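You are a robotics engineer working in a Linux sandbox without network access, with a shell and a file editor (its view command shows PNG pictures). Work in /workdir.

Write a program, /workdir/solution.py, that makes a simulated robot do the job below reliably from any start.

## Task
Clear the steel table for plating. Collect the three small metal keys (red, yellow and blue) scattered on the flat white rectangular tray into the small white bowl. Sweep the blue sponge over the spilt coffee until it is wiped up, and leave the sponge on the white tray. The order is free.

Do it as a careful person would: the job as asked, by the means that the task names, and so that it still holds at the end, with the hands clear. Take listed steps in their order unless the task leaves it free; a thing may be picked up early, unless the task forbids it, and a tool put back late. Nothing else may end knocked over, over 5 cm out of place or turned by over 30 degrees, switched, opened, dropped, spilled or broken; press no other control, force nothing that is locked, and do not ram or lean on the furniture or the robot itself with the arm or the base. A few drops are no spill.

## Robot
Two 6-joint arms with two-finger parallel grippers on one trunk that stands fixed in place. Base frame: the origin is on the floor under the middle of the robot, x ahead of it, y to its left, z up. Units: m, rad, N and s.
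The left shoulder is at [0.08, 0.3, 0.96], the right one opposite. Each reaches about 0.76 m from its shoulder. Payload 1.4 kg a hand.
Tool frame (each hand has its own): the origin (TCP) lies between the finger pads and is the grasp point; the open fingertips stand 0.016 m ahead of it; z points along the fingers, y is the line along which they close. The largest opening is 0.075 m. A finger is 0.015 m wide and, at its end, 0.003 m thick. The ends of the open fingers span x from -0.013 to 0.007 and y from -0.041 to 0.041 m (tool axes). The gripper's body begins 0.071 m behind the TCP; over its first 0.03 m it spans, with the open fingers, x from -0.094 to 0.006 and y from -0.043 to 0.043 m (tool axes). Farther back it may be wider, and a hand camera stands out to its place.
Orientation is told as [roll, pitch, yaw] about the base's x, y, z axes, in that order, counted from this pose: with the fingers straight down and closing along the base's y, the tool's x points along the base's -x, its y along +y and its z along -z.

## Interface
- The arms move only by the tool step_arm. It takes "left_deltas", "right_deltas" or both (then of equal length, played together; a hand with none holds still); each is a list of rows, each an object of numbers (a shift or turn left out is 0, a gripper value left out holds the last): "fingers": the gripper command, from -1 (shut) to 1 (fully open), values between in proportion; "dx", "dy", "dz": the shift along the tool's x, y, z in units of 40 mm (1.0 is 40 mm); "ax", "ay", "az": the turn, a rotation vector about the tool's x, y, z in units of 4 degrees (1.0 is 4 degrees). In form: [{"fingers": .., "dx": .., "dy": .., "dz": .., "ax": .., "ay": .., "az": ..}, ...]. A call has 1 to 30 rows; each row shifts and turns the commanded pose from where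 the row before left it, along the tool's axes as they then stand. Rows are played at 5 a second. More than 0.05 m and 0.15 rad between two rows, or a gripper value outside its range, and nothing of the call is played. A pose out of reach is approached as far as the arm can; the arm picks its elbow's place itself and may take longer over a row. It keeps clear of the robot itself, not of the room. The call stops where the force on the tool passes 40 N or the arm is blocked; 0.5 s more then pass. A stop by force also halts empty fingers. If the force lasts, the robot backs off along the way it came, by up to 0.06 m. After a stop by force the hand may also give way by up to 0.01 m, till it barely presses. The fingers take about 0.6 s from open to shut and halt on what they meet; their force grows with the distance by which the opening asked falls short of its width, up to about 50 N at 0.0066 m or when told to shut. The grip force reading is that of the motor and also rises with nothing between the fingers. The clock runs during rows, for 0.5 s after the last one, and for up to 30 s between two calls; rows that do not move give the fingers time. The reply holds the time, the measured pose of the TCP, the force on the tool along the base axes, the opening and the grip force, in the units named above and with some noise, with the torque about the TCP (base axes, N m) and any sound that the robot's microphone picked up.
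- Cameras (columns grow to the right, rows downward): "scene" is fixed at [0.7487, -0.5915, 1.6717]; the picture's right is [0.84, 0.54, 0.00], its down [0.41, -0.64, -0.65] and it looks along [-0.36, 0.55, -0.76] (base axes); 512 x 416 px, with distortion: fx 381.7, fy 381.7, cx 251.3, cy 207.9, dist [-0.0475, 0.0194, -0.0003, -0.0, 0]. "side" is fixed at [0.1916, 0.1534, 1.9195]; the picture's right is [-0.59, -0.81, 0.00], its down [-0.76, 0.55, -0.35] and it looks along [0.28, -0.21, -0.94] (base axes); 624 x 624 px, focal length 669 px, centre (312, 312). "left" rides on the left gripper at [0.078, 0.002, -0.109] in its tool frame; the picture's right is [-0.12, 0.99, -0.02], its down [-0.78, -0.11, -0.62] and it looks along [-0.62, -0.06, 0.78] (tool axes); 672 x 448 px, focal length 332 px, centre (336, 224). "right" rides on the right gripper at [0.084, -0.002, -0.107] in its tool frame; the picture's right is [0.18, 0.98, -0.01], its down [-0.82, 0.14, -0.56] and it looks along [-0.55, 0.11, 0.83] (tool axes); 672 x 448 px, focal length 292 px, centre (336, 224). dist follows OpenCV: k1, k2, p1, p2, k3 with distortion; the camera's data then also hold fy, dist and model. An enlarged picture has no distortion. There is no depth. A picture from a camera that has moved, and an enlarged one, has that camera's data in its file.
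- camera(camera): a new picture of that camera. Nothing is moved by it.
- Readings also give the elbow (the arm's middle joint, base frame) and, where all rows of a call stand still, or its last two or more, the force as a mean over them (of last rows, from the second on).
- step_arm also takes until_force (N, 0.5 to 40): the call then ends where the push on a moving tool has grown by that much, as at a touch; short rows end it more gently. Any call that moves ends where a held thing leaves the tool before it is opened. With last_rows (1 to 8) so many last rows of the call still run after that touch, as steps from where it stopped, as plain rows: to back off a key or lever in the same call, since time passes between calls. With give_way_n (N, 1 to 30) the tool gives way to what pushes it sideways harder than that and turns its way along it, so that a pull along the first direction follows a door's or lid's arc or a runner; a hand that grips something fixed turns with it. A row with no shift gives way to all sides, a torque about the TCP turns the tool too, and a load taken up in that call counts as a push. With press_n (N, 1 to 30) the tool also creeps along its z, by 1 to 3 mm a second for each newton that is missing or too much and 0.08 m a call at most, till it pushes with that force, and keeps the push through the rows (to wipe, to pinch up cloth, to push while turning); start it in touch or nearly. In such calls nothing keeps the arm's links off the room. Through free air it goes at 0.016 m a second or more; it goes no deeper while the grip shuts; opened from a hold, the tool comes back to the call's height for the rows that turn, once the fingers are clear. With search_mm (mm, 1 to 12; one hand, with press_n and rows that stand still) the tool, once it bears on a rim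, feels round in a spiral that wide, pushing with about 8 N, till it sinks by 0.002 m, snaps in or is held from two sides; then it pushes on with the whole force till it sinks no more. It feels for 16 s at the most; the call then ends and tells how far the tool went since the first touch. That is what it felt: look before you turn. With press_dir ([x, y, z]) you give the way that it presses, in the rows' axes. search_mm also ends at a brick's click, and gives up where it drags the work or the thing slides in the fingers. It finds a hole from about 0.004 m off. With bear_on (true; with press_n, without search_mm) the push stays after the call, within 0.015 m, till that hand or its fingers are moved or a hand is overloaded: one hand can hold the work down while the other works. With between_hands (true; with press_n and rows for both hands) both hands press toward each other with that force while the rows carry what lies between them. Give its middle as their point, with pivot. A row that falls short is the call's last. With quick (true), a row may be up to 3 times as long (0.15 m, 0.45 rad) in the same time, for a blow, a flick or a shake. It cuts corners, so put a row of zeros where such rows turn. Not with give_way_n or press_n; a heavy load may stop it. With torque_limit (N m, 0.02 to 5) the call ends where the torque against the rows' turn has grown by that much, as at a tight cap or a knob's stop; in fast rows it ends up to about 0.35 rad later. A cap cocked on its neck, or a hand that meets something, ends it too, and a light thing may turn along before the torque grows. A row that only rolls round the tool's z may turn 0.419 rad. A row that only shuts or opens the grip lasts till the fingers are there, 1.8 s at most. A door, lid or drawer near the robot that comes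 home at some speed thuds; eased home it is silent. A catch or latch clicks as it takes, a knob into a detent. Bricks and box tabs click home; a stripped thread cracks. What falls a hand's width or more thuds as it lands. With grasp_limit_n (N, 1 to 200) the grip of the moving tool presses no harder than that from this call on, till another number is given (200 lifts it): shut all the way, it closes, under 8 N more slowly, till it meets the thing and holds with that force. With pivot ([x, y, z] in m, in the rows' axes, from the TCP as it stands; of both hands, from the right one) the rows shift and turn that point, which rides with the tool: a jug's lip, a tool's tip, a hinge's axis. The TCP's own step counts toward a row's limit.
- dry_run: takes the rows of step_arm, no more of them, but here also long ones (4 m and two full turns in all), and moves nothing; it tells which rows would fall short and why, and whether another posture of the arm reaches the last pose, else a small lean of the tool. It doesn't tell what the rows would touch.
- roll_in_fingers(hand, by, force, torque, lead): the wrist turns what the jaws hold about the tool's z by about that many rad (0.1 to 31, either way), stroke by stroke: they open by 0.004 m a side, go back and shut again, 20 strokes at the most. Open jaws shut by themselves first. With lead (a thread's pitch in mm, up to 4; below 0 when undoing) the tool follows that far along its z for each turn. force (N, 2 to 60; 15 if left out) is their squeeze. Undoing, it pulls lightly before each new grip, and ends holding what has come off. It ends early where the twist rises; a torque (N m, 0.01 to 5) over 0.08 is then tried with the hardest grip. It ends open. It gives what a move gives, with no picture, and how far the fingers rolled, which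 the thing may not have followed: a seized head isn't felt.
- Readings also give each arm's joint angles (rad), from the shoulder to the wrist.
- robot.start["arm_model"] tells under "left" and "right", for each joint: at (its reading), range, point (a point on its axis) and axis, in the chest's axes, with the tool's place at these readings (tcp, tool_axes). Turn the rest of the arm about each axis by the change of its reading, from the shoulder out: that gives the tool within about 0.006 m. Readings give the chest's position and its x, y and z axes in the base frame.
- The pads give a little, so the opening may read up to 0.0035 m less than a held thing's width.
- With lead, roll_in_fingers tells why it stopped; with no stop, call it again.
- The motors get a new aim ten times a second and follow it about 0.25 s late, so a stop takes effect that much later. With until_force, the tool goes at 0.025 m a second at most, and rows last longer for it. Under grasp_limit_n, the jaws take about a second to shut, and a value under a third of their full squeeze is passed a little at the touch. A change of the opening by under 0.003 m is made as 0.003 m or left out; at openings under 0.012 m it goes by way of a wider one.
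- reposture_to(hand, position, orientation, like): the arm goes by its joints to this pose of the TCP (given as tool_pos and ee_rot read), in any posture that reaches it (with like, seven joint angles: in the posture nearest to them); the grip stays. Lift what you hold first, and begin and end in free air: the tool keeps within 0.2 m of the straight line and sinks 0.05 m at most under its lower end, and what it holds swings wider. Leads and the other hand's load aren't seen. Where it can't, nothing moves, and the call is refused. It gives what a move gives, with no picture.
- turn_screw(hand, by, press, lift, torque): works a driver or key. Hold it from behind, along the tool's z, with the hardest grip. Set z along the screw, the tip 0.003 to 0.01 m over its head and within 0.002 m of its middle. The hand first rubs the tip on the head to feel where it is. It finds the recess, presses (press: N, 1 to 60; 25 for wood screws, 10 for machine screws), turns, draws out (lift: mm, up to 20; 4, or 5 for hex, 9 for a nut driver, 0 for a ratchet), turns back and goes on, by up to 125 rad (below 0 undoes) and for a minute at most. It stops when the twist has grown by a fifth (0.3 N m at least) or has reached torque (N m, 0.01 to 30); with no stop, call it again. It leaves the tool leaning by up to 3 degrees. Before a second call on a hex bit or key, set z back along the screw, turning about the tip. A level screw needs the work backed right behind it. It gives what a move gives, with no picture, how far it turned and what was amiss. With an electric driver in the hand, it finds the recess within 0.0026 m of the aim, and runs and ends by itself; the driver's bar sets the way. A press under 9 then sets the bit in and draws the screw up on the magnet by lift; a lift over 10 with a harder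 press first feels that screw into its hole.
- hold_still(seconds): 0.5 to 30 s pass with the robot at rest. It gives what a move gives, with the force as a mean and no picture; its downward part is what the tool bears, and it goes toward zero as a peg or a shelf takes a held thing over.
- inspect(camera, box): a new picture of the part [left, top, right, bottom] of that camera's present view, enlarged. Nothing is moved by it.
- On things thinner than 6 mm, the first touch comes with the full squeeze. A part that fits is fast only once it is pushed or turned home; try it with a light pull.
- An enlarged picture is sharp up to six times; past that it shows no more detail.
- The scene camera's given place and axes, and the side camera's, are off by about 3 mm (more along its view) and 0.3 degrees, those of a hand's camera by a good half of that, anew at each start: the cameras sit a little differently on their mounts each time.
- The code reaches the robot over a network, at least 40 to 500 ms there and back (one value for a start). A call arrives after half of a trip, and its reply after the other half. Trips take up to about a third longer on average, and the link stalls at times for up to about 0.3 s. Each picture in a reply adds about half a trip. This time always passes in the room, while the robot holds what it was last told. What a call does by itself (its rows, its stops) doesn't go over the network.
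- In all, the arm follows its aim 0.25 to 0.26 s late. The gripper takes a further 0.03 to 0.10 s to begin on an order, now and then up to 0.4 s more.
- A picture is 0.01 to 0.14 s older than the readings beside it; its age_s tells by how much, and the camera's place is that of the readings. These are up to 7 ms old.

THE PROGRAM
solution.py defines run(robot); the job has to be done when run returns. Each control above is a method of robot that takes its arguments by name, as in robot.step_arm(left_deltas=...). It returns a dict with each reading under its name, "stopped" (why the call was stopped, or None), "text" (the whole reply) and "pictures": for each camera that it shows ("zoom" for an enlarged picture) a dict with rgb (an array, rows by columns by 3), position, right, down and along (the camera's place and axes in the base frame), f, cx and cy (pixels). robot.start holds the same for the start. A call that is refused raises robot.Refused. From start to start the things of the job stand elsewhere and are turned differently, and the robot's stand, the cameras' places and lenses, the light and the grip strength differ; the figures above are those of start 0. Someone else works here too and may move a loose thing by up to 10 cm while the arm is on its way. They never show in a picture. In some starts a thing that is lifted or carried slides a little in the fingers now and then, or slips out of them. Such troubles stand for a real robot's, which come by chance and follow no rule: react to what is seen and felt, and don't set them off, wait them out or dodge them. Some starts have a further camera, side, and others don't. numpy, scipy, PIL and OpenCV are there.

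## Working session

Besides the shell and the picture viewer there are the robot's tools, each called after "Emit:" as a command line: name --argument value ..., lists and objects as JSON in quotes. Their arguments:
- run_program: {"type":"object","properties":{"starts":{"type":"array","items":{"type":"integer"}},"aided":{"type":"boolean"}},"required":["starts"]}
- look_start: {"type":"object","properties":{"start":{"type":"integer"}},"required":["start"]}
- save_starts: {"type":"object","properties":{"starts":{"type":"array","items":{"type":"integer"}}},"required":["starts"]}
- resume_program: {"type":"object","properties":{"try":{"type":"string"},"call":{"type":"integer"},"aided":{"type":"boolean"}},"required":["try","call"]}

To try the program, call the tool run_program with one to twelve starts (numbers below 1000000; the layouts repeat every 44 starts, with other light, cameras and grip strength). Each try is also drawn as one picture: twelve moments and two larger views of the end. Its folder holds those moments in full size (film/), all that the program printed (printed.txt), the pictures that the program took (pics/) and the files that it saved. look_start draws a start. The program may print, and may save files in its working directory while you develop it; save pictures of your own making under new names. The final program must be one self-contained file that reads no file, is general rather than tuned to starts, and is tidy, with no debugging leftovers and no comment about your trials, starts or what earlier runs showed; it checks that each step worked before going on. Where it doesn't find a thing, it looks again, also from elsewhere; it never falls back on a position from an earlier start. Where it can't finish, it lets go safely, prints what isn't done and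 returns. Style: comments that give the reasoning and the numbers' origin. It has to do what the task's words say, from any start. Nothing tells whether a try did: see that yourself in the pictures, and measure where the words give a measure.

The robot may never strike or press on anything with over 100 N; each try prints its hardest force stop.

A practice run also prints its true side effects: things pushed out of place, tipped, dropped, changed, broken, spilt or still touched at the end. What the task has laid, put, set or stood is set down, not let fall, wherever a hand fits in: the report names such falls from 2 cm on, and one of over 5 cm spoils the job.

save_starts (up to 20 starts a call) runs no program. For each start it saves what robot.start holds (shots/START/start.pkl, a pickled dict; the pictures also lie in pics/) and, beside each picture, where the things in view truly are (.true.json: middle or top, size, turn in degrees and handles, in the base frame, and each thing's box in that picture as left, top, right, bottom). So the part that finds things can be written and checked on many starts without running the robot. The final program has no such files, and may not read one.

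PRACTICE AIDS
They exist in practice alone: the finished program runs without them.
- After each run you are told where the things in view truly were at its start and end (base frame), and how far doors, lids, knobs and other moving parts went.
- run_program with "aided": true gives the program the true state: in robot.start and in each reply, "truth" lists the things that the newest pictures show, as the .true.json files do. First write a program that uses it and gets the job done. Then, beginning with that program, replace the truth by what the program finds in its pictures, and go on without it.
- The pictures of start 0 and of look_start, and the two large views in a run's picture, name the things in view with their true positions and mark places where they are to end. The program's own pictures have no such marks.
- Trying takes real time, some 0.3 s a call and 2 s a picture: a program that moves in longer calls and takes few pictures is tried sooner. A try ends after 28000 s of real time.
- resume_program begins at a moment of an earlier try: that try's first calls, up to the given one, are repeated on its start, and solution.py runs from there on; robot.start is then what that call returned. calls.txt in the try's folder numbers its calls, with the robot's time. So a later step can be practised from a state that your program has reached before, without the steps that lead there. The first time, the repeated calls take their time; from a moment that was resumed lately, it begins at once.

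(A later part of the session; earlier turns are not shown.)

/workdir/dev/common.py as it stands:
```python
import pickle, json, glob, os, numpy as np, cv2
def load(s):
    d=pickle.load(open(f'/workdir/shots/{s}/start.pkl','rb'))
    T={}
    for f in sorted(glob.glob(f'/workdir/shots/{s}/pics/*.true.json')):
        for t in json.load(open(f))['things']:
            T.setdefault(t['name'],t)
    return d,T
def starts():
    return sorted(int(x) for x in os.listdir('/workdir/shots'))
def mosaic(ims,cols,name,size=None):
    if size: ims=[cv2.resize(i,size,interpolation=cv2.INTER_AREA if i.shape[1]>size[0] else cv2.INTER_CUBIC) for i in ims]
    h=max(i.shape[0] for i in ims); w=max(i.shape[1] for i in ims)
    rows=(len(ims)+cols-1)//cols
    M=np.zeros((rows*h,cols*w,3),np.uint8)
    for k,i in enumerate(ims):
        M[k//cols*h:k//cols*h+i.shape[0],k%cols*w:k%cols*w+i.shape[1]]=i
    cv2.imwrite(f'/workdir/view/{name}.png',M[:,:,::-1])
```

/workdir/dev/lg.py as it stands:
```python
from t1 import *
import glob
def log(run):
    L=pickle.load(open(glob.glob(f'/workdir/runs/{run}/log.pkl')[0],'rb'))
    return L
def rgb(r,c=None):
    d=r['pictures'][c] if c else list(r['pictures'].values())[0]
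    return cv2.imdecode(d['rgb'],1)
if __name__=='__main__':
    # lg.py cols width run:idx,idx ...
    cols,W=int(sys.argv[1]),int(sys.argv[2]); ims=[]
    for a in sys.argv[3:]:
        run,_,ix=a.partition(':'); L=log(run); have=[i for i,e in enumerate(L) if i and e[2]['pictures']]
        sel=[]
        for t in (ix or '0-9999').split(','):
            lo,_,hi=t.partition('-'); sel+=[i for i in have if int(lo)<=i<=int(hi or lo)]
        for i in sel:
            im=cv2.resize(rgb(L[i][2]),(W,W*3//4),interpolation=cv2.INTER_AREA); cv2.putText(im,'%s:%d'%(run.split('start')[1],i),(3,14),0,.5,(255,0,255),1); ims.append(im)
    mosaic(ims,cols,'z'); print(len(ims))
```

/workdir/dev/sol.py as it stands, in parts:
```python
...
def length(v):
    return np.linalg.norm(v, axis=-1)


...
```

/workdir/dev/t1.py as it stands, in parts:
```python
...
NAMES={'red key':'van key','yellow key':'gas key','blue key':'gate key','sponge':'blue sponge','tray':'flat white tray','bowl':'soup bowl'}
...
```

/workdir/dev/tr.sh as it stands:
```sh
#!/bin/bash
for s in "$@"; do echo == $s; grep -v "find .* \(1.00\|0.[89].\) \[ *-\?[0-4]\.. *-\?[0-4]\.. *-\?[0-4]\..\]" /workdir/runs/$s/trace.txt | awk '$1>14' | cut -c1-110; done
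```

Emit:
run_program --starts '[48,49,54,58,63,67]' --aided true

```text
start 48: the program ran to its end; ended at 552 s after 256 calls; force stops 0; side effects: none; picture: runs/015_start48/film.png
truly, at the start (base frame, m): van key middle [0.508, 0.001, 0.881], turned 15.0 degrees; soup bowl middle [0.492, -0.263, 0.901], turned 88.0 degrees; gas key middle [0.463, -0.076, 0.881], turned -179.0 degrees; gate key middle [0.528, -0.105, 0.881], turned 15.0 degrees; blue sponge middle [0.494, 0.332, 0.891]; flat white tray middle [0.524, -0.026, 0.879], turned 6.0 degrees; dinner plate middle [0.581, -0.467, 0.888], turned -64.0 degrees; dinner plate middle [0.581, -0.467, 0.882], turned -64.0 degrees; dinner plate middle [0.581, -0.467, 0.895], turned -64.0 degrees; dinner plate middle [0.581, -0.467, 0.901], turned -64.0 degrees; dinner plate middle [0.581, -0.467, 0.908], turned -64.0 degrees; dinner plate middle [0.581, -0.467, 0.914], turned -64.0 degrees; plating table left drawer middle [0.594, -0.191, 0.735], slid to 0.0 (shut 0.0, open 0.4)
truly, at the end (base frame, m): van key middle [0.493, -0.307, 0.908], turned -89.0 degrees; soup bowl middle [0.483, -0.309, 0.901], turned 81.0 degrees; gas key middle [0.475, -0.317, 0.891], turned 100.0 degrees; gate key middle [0.477, -0.302, 0.898], turned 91.0 degrees; blue sponge middle [0.523, -0.025, 0.895]; flat white tray middle [0.523, -0.026, 0.879], turned 6.0 degrees; dinner plate middle [0.581, -0.467, 0.914], turned -64.0 degrees; dinner plate middle [0.581, -0.467, 0.908], turned -64.0 degrees; dinner plate middle [0.581, -0.467, 0.901], turned -64.0 degrees; dinner plate middle [0.581, -0.467, 0.895], turned -64.0 degrees; dinner plate middle [0.581, -0.467, 0.888], turned -64.0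 degrees; dinner plate middle [0.581, -0.467, 0.882], turned -64.0 degrees; plating table left drawer middle [0.594, -0.191, 0.735], slid to 0.0 (shut 0.0, open 0.4)
truly, parts that move: plating table left drawer slides from 0 (shut) to 400 (open) mm: 0 at the start, 0 to 0 on the way, 0 at the end; plating table right drawer slides from 0 (shut) to 400 (open) mm: 52.6 at the start, 52.6 to 52.6 on the way, 52.6 at the end
Setback: the yellow key has slipped out.
Setback: the blue key has slipped out.
Setback: the red key has slipped out.
Setback: the sponge has slipped out.
Done.

start 49: the program ran to its end; ended at 577 s after 291 calls; force stops 0; side effects: none; picture: runs/015_start49/film.png
truly, at the start (base frame, m): van key middle [0.444, -0.1, 0.898], turned -10.0 degrees; soup bowl middle [0.511, -0.307, 0.917], turned 68.0 degrees; gas key middle [0.473, -0.14, 0.898], turned 2.0 degrees; gate key middle [0.475, -0.035, 0.898], turned -107.0 degrees; blue sponge middle [0.488, 0.296, 0.907]; flat white tray middle [0.487, -0.063, 0.895], turned -2.0 degrees; plating table left drawer middle [0.543, -0.234, 0.751], slid to 0.0 (shut 0.0, open 0.4); dinner plate middle [0.541, -0.554, 0.898], turned -61.0 degrees; dinner plate middle [0.541, -0.554, 0.904], turned -61.0 degrees; dinner plate middle [0.541, -0.554, 0.911], turned -61.0 degrees; dinner plate middle [0.541, -0.554, 0.917], turned -61.0 degrees; dinner plate middle [0.541, -0.554, 0.924], turned -61.0 degrees; dinner plate middle [0.541, -0.554, 0.93], turned -61.0 degrees; onion middle [0.368, 0.581, 0.554], turned -135.0 degrees
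truly, at the end (base frame, m): van key middle [0.518, -0.308, 0.905], turned -98.0 degrees; soup bowl middle [0.511, -0.307, 0.917], turned 68.0 degrees; gas key middle [0.5, -0.304, 0.922], turned 0.0 degrees; gate key middle [0.509, -0.308, 0.913], turned 171.0 degrees; blue sponge middle [0.491, -0.068, 0.911]; flat white tray middle [0.496, -0.062, 0.895], turned 0.0 degrees; dinner plate middle [0.541, -0.554, 0.93], turned -61.0 degrees; dinner plate middle [0.541, -0.554, 0.924], turned -61.0 degrees; dinner plate middle [0.541, -0.554, 0.917], turned -61.0 degrees; dinner plate middle [0.541, -0.554, 0.911], turned -61.0 degrees; dinner plate middle [0.541, -0.554, 0.904], turned -61.0 degrees; plating table left drawer middle [0.543, -0.234, 0.751], slid to 0.0 (shut 0.0, open 0.4); dinner plate middle [0.541, -0.554, 0.898], turned -61.0 degrees
truly, parts that move: plating table left drawer slides from 0 (shut) to 400 (open) mm: 0 at the start, 0 to 0 on the way, 0 at the end
Setback: the yellow key has slipped out.
Setback: the red key has slipped out.
Setback: the blue key has slipped out.
Setback: the yellow key is not where it was.
Setback: the yellow key is not where it was.
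Setback: the yellow key is not where it was.
Setback: the yellow key is not where it was.
Setback: the yellow key is not where it was.
Setback: the yellow key is not where it was.
Setback: the sponge has slipped out.
Done.

start 54: the program ran to its end; ended at 1332 s after 608 calls; force stops 0; side effects: white tray was pushed out of place; picture: runs/015_start54/film.png
truly, at the start (base frame, m): van key middle [0.602, -0.065, 0.884], turned -14.0 degrees; soup bowl middle [0.553, -0.224, 0.904], turned -88.0 degrees; gas key middle [0.582, 0.053, 0.884], turned -176.0 degrees; gate key middle [0.553, -0.018, 0.884], turned -173.0 degrees; blue sponge middle [0.484, 0.29, 0.893]; flat white tray middle [0.604, 0.015, 0.881], turned 2.0 degrees; plating table left drawer middle [0.557, -0.237, 0.737], slid to 0.0 (shut 0.0, open 0.4); dinner plate middle [0.549, -0.535, 0.891], turned -131.0 degrees; dinner plate middle [0.549, -0.535, 0.884], turned -131.0 degrees; dinner plate middle [0.549, -0.535, 0.897], turned -131.0 degrees; dinner plate middle [0.549, -0.535, 0.904], turned -131.0 degrees; dinner plate middle [0.549, -0.535, 0.91], turned -131.0 degrees; dinner plate middle [0.549, -0.535, 0.916], turned -131.0 degrees
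truly, at the end (base frame, m): van key middle [0.553, -0.211, 0.904], turned 114.0 degrees; soup bowl middle [0.553, -0.224, 0.904], turned -88.0 degrees; gas key middle [0.546, -0.224, 0.912], turned 100.0 degrees; gate key middle [0.554, -0.228, 0.894], turned 165.0 degrees; blue sponge middle [0.63, 0.094, 0.897]; flat white tray middle [0.633, 0.097, 0.881], turned 3.0 degrees; dinner plate middle [0.549, -0.535, 0.916], turned -131.0 degrees; dinner plate middle [0.549, -0.535, 0.91], turned -131.0 degrees; dinner plate middle [0.549, -0.535, 0.904], turned -131.0 degrees; dinner plate middle [0.549, -0.535, 0.897], turned -131.0 degrees; dinner plate middle [0.549, -0.535, 0.891], turned -131.0 degrees; dinner plate middle [0.549, -0.535, 0.884], turned -131.0 degrees; plating table left drawer middle [0.557, -0.237, 0.737], slid to 0.0 (shut 0.0, open 0.4)
truly, parts that move: plating table left drawer slides from 0 (shut) to 400 (open) mm: 0 at the start, 0 to 0 on the way, 0 at the end
Setback: the red key is not where it was.
Setback: the blue key has slipped out.
Setback: the yellow key has slipped out.
Setback: the right hand has no free pose for the yellow key.
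Setback: the red key has slipped out.
Setback: the sponge has slipped out.
Not done: the coffee is not wiped up.

start 58: the program ran to its end; ended at 852 s after 457 calls; force stops 0; side effects: none; picture: runs/015_start58/film.png
truly, at the start (base frame, m): van key middle [0.511, 0.047, 0.884], turned -15.0 degrees; soup bowl middle [0.54, -0.289, 0.904], turned -64.0 degrees; gas key middle [0.465, -0.023, 0.884], turned -3.0 degrees; gate key middle [0.526, -0.062, 0.884], turned -28.0 degrees; blue sponge middle [0.495, 0.287, 0.893]; flat white tray middle [0.534, 0.007, 0.882], turned -5.0 degrees; plating table left drawer middle [0.546, -0.243, 0.737], slid to 0.0 (shut 0.0, open 0.4); dinner plate middle [0.583, -0.518, 0.884], turned -31.0 degrees; dinner plate middle [0.583, -0.518, 0.891], turned -31.0 degrees; dinner plate middle [0.583, -0.518, 0.897], turned -31.0 degrees; dinner plate middle [0.583, -0.518, 0.904], turned -31.0 degrees; dinner plate middle [0.583, -0.518, 0.91], turned -31.0 degrees; dinner plate middle [0.583, -0.518, 0.917], turned -31.0 degrees; onion middle [0.376, 0.572, 0.54], turned -135.0 degrees
truly, at the end (base frame, m): van key middle [0.544, -0.283, 0.91], turned -87.0 degrees; soup bowl middle [0.54, -0.289, 0.904], turned -64.0 degrees; gas key middle [0.543, -0.281, 0.901], turned 92.0 degrees; gate key middle [0.548, -0.29, 0.893], turned -85.0 degrees; blue sponge middle [0.603, 0.237, 0.911]; flat white tray middle [0.539, 0.008, 0.882], turned -4.0 degrees; dinner plate middle [0.583, -0.518, 0.917], turned -31.0 degrees; dinner plate middle [0.583, -0.518, 0.91], turned -31.0 degrees; dinner plate middle [0.583, -0.518, 0.904], turned -31.0 degrees; plating table left drawer middle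 [0.546, -0.243, 0.737], slid to 0.0 (shut 0.0, open 0.4); dinner plate middle [0.583, -0.518, 0.897], turned -31.0 degrees; dinner plate middle [0.583, -0.518, 0.891], turned -31.0 degrees; dinner plate middle [0.583, -0.518, 0.884], turned -31.0 degrees
truly, parts that move: plating table left drawer slides from 0 (shut) to 400 (open) mm: 0 at the start, 0 to 0 on the way, 0 at the end
Setback: the blue key has slipped out.
Setback: the yellow key has slipped out.
Setback: the red key has slipped out.
Setback: the yellow key is not where it was.
Setback: a finger came down on something beside the red key.
Setback: the red key is not where it was.
Setback: a finger came down on something beside the red key.
Setback: the red key is not where it was.
Setback: a finger came down on something beside the red key.
Setback: a finger came down on something beside the red key.
Setback: a finger came down on something beside the red key.
Setback: the right hand has no free pose for the red key.
Setback: a finger came down on something beside the red key.
Setback: the sponge has slipped out.
Setback: the fingers missed the sponge.
Setback: the left hand has no free pose for the sponge.
Setback: the fingers missed the sponge.
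Setback: the fingers missed the yellow key.
Setback: the right hand has no free pose for the red key.
Setback: the fingers missed the sponge.
Setback: the fingers missed the sponge.
Setback: the fingers missed the sponge.
Setback: the fingers missed the sponge.
Not done: the coffee is not wiped up; the sponge is not on the tray.

start 63: the program ran to its end; ended at 534 s after 228 calls; force stops 0; side effects: none; picture: runs/015_start63/film.png
truly, at the start (base frame, m): van key middle [0.53, -0.184, 0.879], turned -15.0 degrees; soup bowl middle [0.645, -0.443, 0.898], turned 174.0 degrees; gas key middle [0.495, -0.147, 0.879], turned -23.0 degrees; gate key middle [0.564, -0.067, 0.879], turned 37.0 degrees; blue sponge middle [0.536, 0.176, 0.888]; flat white tray middle [0.561, -0.114, 0.876], turned -21.0 degrees; plating table left drawer middle [0.526, -0.356, 0.732], slid to 0.0 (shut 0.0, open 0.4); dinner plate middle [0.51, -0.66, 0.885], turned -72.0 degrees; dinner plate middle [0.51, -0.66, 0.892], turned -72.0 degrees; dinner plate middle [0.51, -0.66, 0.879], turned -72.0 degrees; dinner plate middle [0.51, -0.66, 0.898], turned -72.0 degrees; dinner plate middle [0.51, -0.66, 0.905], turned -72.0 degrees; dinner plate middle [0.51, -0.66, 0.911], turned -72.0 degrees; onion middle [0.451, 0.473, 0.535], turned -142.0 degrees
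truly, at the end (base frame, m): van key middle [0.652, -0.444, 0.886], turned -98.0 degrees; soup bowl middle [0.645, -0.443, 0.898], turned 174.0 degrees; gas key middle [0.65, -0.445, 0.896], turned 150.0 degrees; gate key middle [0.645, -0.443, 0.906], turned 77.0 degrees; blue sponge middle [0.584, -0.088, 0.892]; flat white tray middle [0.579, -0.089, 0.876], turned -19.0 degrees; plating table left drawer middle [0.526, -0.356, 0.732], slid to 0.0 (shut 0.0, open 0.4); dinner plate middle [0.51, -0.66, 0.911], turned -72.0 degrees; dinner plate middle [0.51, -0.66, 0.905], turned -72.0 degrees; dinner plate middle [0.51, -0.66, 0.898], turned -72.0 degrees; dinner plate middle [0.51, -0.66, 0.892], turned -72.0 degrees; dinner plate middle [0.51, -0.66, 0.885], turned -72.0 degrees; dinner plate middle [0.51, -0.66, 0.879], turned -72.0 degrees
truly, parts that move: plating table left drawer slides from 0 (shut) to 400 (open) mm: 0 at the start, 0 to 0 on the way, 0 at the end
Setback: the yellow key has slipped out.
Setback: the red key has slipped out.
Setback: the blue key has slipped out.
Setback: the sponge has slipped out.
Done.

start 67: the program ran to its end; ended at 462 s after 231 calls; force stops 0; side effects: none; picture: runs/015_start67/film.png
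truly, at the start (base frame, m): van key middle [0.552, -0.064, 0.893], turned 26.0 degrees; soup bowl middle [0.634, -0.254, 0.913], turned -119.0 degrees; gas key middle [0.552, 0.017, 0.893], turned -160.0 degrees; gate key middle [0.491, -0.044, 0.893], turned 15.0 degrees; blue sponge middle [0.497, 0.281, 0.903]; flat white tray middle [0.554, 0.016, 0.891], turned 3.0 degrees; plating table left drawer middle [0.553, -0.249, 0.747], slid to 0.0 (shut 0.0, open 0.4); dinner plate middle [0.505, -0.555, 0.894], turned -92.0 degrees; dinner plate middle [0.505, -0.555, 0.9], turned -92.0 degrees; dinner plate middle [0.505, -0.555, 0.907], turned -92.0 degrees; dinner plate middle [0.505, -0.555, 0.913], turned -92.0 degrees; dinner plate middle [0.505, -0.555, 0.92], turned -92.0 degrees; dinner plate middle [0.505, -0.555, 0.926], turned -92.0 degrees; onion middle [0.365, 0.563, 0.549], turned -132.0 degrees
truly, at the end (base frame, m): van key middle [0.638, -0.255, 0.91], turned -86.0 degrees; soup bowl middle [0.634, -0.254, 0.913], turned -119.0 degrees; gas key middle [0.629, -0.253, 0.919], turned 94.0 degrees; gate key middle [0.641, -0.252, 0.901], turned -82.0 degrees; blue sponge middle [0.569, 0.02, 0.907]; flat white tray middle [0.57, 0.025, 0.891], turned 6.0 degrees; dinner plate middle [0.505, -0.555, 0.926], turned -92.0 degrees; dinner plate middle [0.505, -0.555, 0.92], turned -92.0 degrees; dinner plate middle [0.505, -0.555, 0.913], turned -92.0 degrees; dinner plate middle [0.505, -0.555, 0.907], turned -92.0 degrees; dinner plate middle [0.505, -0.555, 0.9], turned -92.0 degrees; dinner plate middle [0.505, -0.555, 0.894], turned -92.0 degrees; plating table left drawer middle [0.553, -0.249, 0.747], slid to 0.0 (shut 0.0, open 0.4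)
truly, parts that move: plating table left drawer slides from 0 (shut) to 400 (open) mm: 0 at the start, 0 to 0 on the way, 0 at the end
Setback: the blue key has slipped out.
Setback: the yellow key has slipped out.
Setback: the red key has slipped out.
Setback: the sponge has slipped out.
Done.
```

```bash
cd /workdir/dev; cat > mv.py <<'E'
from t1 import *
import pickle
for run in sys.argv[2:]:
    L=pickle.load(open('/workdir/runs/'+run+'/log.pkl','rb')); last={}; o=[]
    for i,(n,k,r) in enumerate(L):
        for t in r.get('truth',[]):
            for a in sys.argv[1].split(','):
                if t['name']==NAMES[a]:
                    c=np.array(t['centre'])
                    if a in last and length(c-last[a][1])>.0055: o.append('%s %d-%d %s'%(a,last[a][0],i,((c-last[a][1])*1e3).round().astype(int)))
                    last[a]=i,c
    print(run,*o,sep=' | ')
E
python mv.py tray,bowl $(ls ../runs | grep 015_); ./tr.sh 015_start54 | grep "approach\|PRINT\|rake\|scrub\|coffee\|set_on" | cut -c1-70
```

```text
015_start48 | bowl 112-113 [ 0  2 12] | bowl 116-117 [-4 12 11] | bowl 118-119 [ -3 -59 -28]
015_start49
015_start54 | tray 92-93 [ 7 89  0]
015_start58
015_start63 | tray 181-182 [10 25  0]
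015_start67 | tray 215-216 [6 2 0]
20 PRINT Setback: the red key is not where it was.
33 approach right blue key cost 2.3 ('blue key', 7) 0.059
37 PRINT Setback: the blue key has slipped out.
53 approach right yellow key cost 3.7 ('yellow key', 9) 0.066
57 PRINT Setback: the yellow key has slipped out.
71 approach right blue key cost 6.4 ('blue key', 18) 0.053
82 rake_key cpu 67
91 approach left red key cost 10.7 [ 0.0  0.1 -0.0] 0.0
100 PRINT Setback: the right hand has no free pose for the yellow key.
101 rake_key cpu 86
109 approach left red key cost 6.9 [-0.0  0.0 -0.0] 0.0
123 approach right red key cost 1.1 ('red key', 0) 0.042
127 PRINT Setback: the red key has slipped out.
143 approach right red key cost 0.9 ('red key', 3) 0.046
166 approach left yellow key cost 8.7 ('yellow key', 17) 0.053
169 set_on_tray cpu 110
185 approach right yellow key cost 0.9 ('yellow key', 0) 0.042
203 coffee [602.0 277.7 877.1] 63.4
209 approach left sponge cost 0.4 None 0.075
213 scrub cpu 114
234 set_on_tray cpu 114
235 PRINT Setback: the sponge has slipped out.
247 approach left sponge cost 0.2 None 0.075
250 scrub cpu 117
271 set_on_tray cpu 118
288 coffee_left 1.28
299 approach left sponge cost 0.7 None 0.075
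301 scrub cpu 121
322 set_on_tray cpu 122
337 coffee_left 1.12
346 approach left sponge cost 0.6 None 0.075
352 scrub cpu 125
373 set_on_tray cpu 125
388 coffee_left 1.2
405 approach left sponge cost 0.5 None 0.075
412 scrub cpu 129
433 set_on_tray cpu 129
448 coffee_left 1.16
459 approach left sponge cost 0.5 None 0.075
463 scrub cpu 132
485 set_on_tray cpu 132
500 coffee_left 1.08
509 approach left sponge cost 0.6 None 0.075
515 scrub cpu 136
536 set_on_tray cpu 136
551 coffee_left 0.84
561 approach left sponge cost 0.6 None 0.075
566 scrub cpu 140
587 set_on_tray cpu 140
602 coffee_left 0.72
608 PRINT Not done: the coffee is not wiped up.
```

```bash
cd /workdir/dev; ./tr.sh 015_start48 | awk '$1>100 && $1<122' | grep -v "find\|in_bowl" | cut -c1-90; ./tr.sh 015_start63 | awk '$1>172 && $1<184' | grep -v "find\|in_bowl" | cut -c1-90;  ./tr.sh 015_start54 | awk '$1>88 && $1<95' | grep -v "find\|in_bowl" | cut -c1-90; cat > lastpic.py <<'E'
import sys,pickle
for a in sys.argv[1:]:
    run,i,*k=a.split(':'); L=pickle.load(open('/workdir/runs/'+run+'/log.pkl','rb')); i=int(i)
    while not (L[i][2].get('pictures') and (not k or (L[i][0]=='inspect')==(k[0]=='z'))): i-=1
    print('%s:%d'%(run,i))
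E
python lg.py 3 400 $(python lastpic.py 015_start54:90:z 015_start54:90:h 015_start54:288:z 015_start48:111:z 015_start48:116:h 015_start63:178:z)
```

```text
105   settled r r 0.395 tilt 20 lag [-0.2  0.2  0.7] low 16.7 gap 6.7 F 58
106   set_gap r r 0.395 tilt 20 lag [-0.5  0.2 -0.4] low 16.1 gap 18.2 F 0
106    put blue key [ 507.7 -264.8  895.9] 
116   settled r r 0.462 tilt 43 lag [-1.4 -0.6 -0.7] low 17.0 gap 59.2 F 0
116 approach right red key cost 10.3 ('red key', 7) 0.059
118   touch 0.5 r r 0.463 tilt 43 lag [-0.3 -1.5  9.1] low 0.3 gap 59.0 F 0
119   set_gap r r 0.464 tilt 43 lag [ 1.5 -0.5  0.9] low 0.3 gap 26.7 F 55
174   settled l r 0.641 tilt 48 lag [ 0.9 -0.3  4.2] low 59.2 gap 74.9 F 0
174 approach left sponge cost 0.7 None 0.075
176   settled l r 0.643 tilt 49 lag [ 1.9 -2.9  4.1] low 25.1 gap 74.9 F 0
181   set_gap l r 0.648 tilt 50 lag [ 7.6 -2.9 14.1] low 14.8 gap 38.9 F 4
181 scrub cpu 51
91   settled l r 0.672 tilt 48 lag [ 1.1 -0.4  3.1] low 29.3 gap 0.0 F 42
91 approach left red key cost 10.7 [ 0.0  0.1 -0.0] 0.0
92   touch 1.6 l r 0.671 tilt 48 lag [-0.1  0.2  4.6] low 9.8 gap 0.0 F 42
6
```

View /workdir/view/z.png

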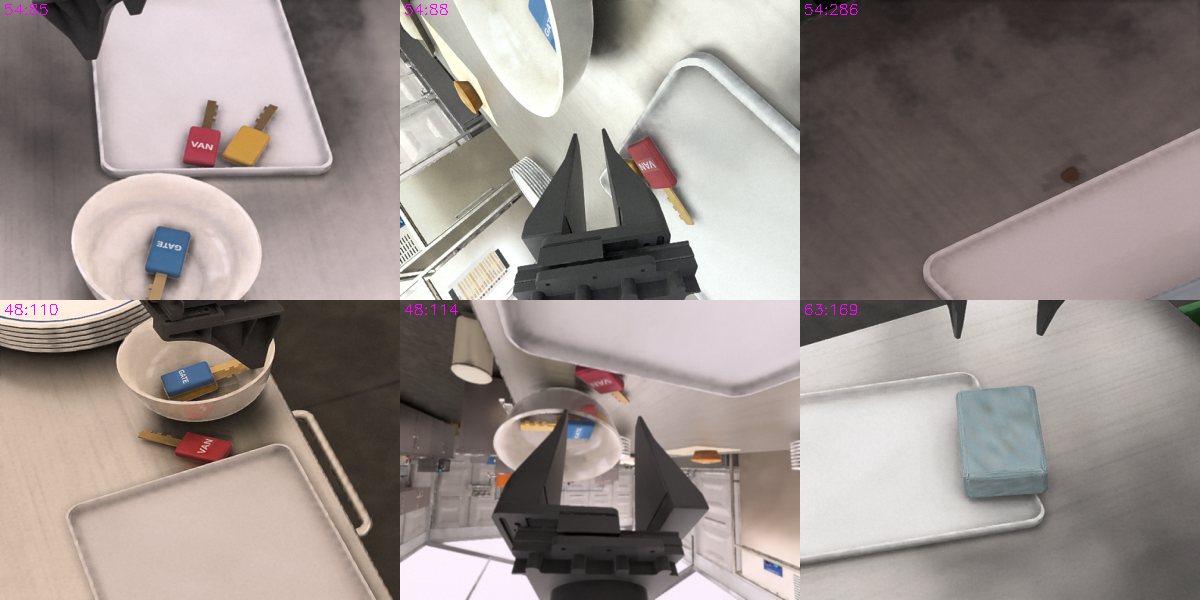

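```bash
cd /workdir/dev; ./tr.sh 015_start49 | grep "approach\|PRINT\|rake\|yellow" | grep -v "in_bowl\|hunt" | awk '$1>85 && $1<135' | cut -c1-70 | head -16;  ./tr.sh 015_start58 | grep "approach\|PRINT\|rake\|scrub\|touch" | awk '$1>85 && $1<300' | cut -c1-62
```

```text
91    find right yellow key -- 
93 approach right blue key cost 4.8 ('blue key', 17) 0.059
106    put yellow key [ 478.9 -224.3  891.5] MOVED 5
109    find right yellow key -- 
110    find scene yellow key -- 
110 PRINT Setback: the yellow key is not where it was.
115    put yellow key [ 480.4 -226.2  890.8] 
116    find scene yellow key 0.88 [-5.7  0.9 -0.8]
116    put yellow key [ 474.7 -225.3  886.0] 
121    find right yellow key -- 
122    find scene yellow key -- 
122 PRINT Setback: the yellow key is not where it was.
127    put yellow key [ 480.7 -226.2  890.6] 
128    find scene yellow key 0.88 [-5.8  1.0 -0.8]
128    put yellow key [ 474.9 -225.2  885.9] 
133    find right yellow key -- 
91 PRINT Setback: the yellow key is not where it was.
130 approach right red key cost 2.6 ('red key', 11) 0.027
132   touch 8.6 r r 0.538 tilt 27 lag [ 2.3  1.1 22.7] low 8.4
132 PRINT Setback: a finger came down on something beside the 
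141 PRINT Setback: the red key is not where it was.
153 approach right red key cost 3.4 ('red key', 13) 0.065
156   touch 7.3 r r 0.514 tilt 20 lag [ 9.3  2.4 23.3] low 5.6
156 PRINT Setback: a finger came down on something beside the 
164 PRINT Setback: the red key is not where it was.
176 approach right red key cost 4.8 ('red key', 13) 0.065
179   touch 7.3 r r 0.516 tilt 22 lag [ 7.0  2.4 23.3] low 5.7
179 PRINT Setback: a finger came down on something beside the 
186 approach right red key cost 5.0 ('red key', 18) 0.059
189   touch 10.1 r r 0.516 tilt 26 lag [ 4.2  1.8 26.0] low 8.
189 PRINT Setback: a finger came down on something beside the 
199 approach right red key cost 4.7 ('red key', 16) 0.02099999
201   touch 6.9 r r 0.559 tilt 32 lag [ 3.9  0.1 19.6] low 8.2
201 PRINT Setback: a finger came down on something beside the 
202 rake_key cpu 158
205 PRINT Setback: the right hand has no free pose for the red
213 approach right red key cost 5.1 ('red key', 15) 0.028
215   touch 7.8 r r 0.551 tilt 27 lag [ 4.1  0.8 21.2] low 7.8
215 PRINT Setback: a finger came down on something beside the 
229 approach left sponge cost 0.4 None 0.075
236 scrub cpu 165
258 PRINT Setback: the sponge has slipped out.
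269 approach left sponge cost 2.1 None 0.075
272 PRINT Setback: the fingers missed the sponge.
286 PRINT Setback: the left hand has no free pose for the spon
```

```bash
cd /workdir/dev; python lg.py 4 330 $(python lastpic.py 015_start49:109:h 015_start49:116:z 015_start58:91:z 015_start58:129:z 015_start58:129:h 015_start58:152:h 015_start58:268:z 015_start58:285:z); python mv.py "red key,sponge" 015_start58 | cut -c1-600; ./tr.sh 015_start58 | awk '$1>=120 && $1<=131' | cut -c1-70
```

```text
8
015_start58 | red key 58-59 [ 1  1 27] | red key 59-60 [  48 -202  -18] | red key 154-155 [7 2 0] | sponge 236-237 [118 -14  19] | sponge 237-238 [  4   0 -19] | sponge 238-239 [ 15 -39   0] | sponge 239-240 [-35  49   0] | sponge 240-241 [15 -9 18] | sponge 241-242 [  4   0 -18] | sponge 242-243 [20 29  0] | sponge 243-244 [-40 -45   0] | sponge 244-245 [16  6 17] | sponge 245-246 [  4   0 -17] | sponge 246-247 [ 16 -31   0] | sponge 247-248 [-35  50   0] | sponge 248-249 [15 -8 18] | sponge 249-250 [  4   0 -18] | sponge 250-251 [20 29  0] | sponge 251-252 [-40 -46   0] | sponge 252-253 [15 
120    find side yellow key -- 
121    put yellow key [298.3 134.6 878.2] 
121    find right yellow key 0.67 [-38.9  16.4  -0.2]
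121    put yellow key [247.3 139.1 878.2] 
121    find right yellow key 0.68 [12.1 12.1 -0.2]
121    put yellow key [299.8 185.6 878.2] 
121    find right yellow key 0.68 [-40.4 -34.5  -0.2]
122 hunt yellow key False
124   in_bowl yellow key right False
127    find right bowl 0.73 [0.2 1.3 0.2]
129    find right red key 0.79 [0.6 0.4 0.4]
129    find right tray -- 
129    find right bowl 0.69 [0.1 2.1 0.3]
130   settled r r 0.535 tilt 25 lag [ 0.1 -0.0  2.4] low 20.4 gap 27.2
130 approach right red key cost 2.6 ('red key', 11) 0.027
```

View /workdir/view/z.png

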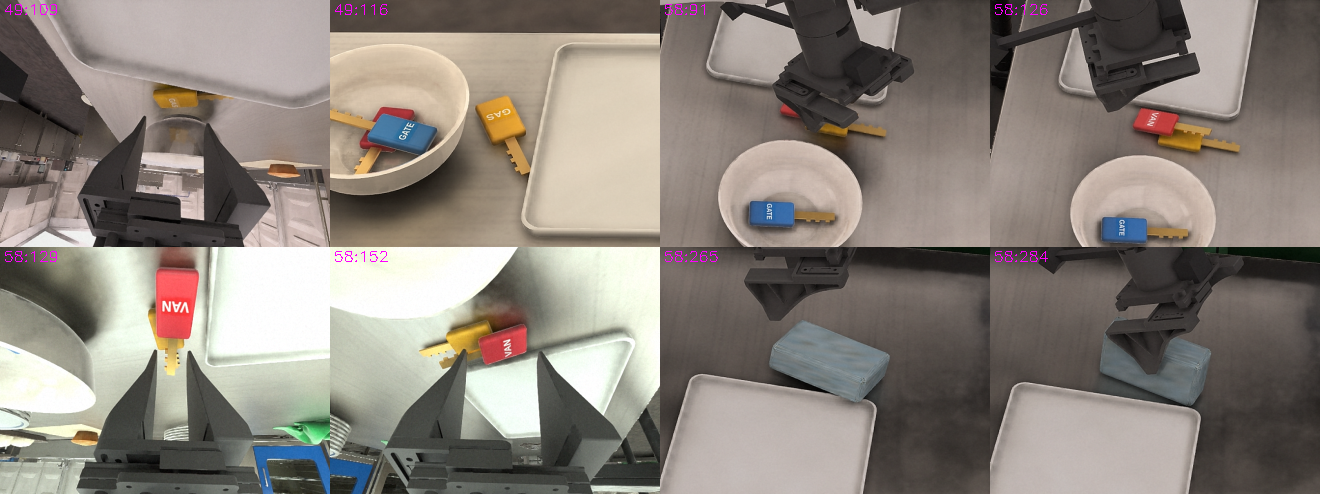

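```bash
cd /workdir/dev; awk '$1>=104 && $1<=110' ../runs/015_start49/trace.txt | cut -c1-70; awk '$1>=176 && $1<=196' ../runs/015_start49/trace.txt | grep "approach\|yellow" | cut -c1-70; python - <<'E'
import pickle
L=pickle.load(open('/workdir/runs/015_start49/log.pkl','rb'))
for i in range(104,111): n,k,r=L[i]; print(i,n,list(k)[0] if n=='step_arm' else k.get('camera'),r.get('left_tool_pos'),r.get('right_tool_pos'))
E
```

```text
104    find right bowl 0.98 [-0.3 -0.7  0.1]
104   in_bowl blue key right True
106    find scene yellow key 0.86 [4.9 0.9 1.3]
106    put yellow key [ 478.9 -224.3  891.5] MOVED 5
107    find right yellow key 1.00 [ 1.1  1.2 -1.2]
107    find right tray 0.99 [ 3.9 -0.0 -0.5]
107    find right bowl 1.00 [-2.6  0.3 -0.1]
109    find right yellow key -- 
109    find right tray -- 
109    find right bowl -- 
110    find scene yellow key -- 
110 PRINT Setback: the yellow key is not where it was.
110 clear_hands cpu 68
176    find scene yellow key 0.88 [-6.1 -0.4 -0.7]
176    put yellow key [ 475.3 -225.1  885.2] 
176 hunt yellow key True
178    find scene yellow key 0.97 [-0.0 -0.2 -0.2]
179    find right yellow key 0.99 [ 1.1  0.7 -1.2]
181    find right yellow key 0.61 [-1.2 -4.3  0.1]
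184 approach right yellow key cost 5.4 ('yellow key', 13) 0.065
192    put yellow key [ 504.2 -325.0  923.4] 
194   in_bowl yellow key right True
104 camera right None None
105 step_arm right_deltas [0.299, 0.298, 1.0181] [0.4232, -0.2363, 0.9948]
106 inspect scene None None
107 camera right None None
108 step_arm right_deltas [0.299, 0.298, 1.0181] [0.4821, -0.2264, 0.9266]
109 camera right None None
110 inspect scene None None
```

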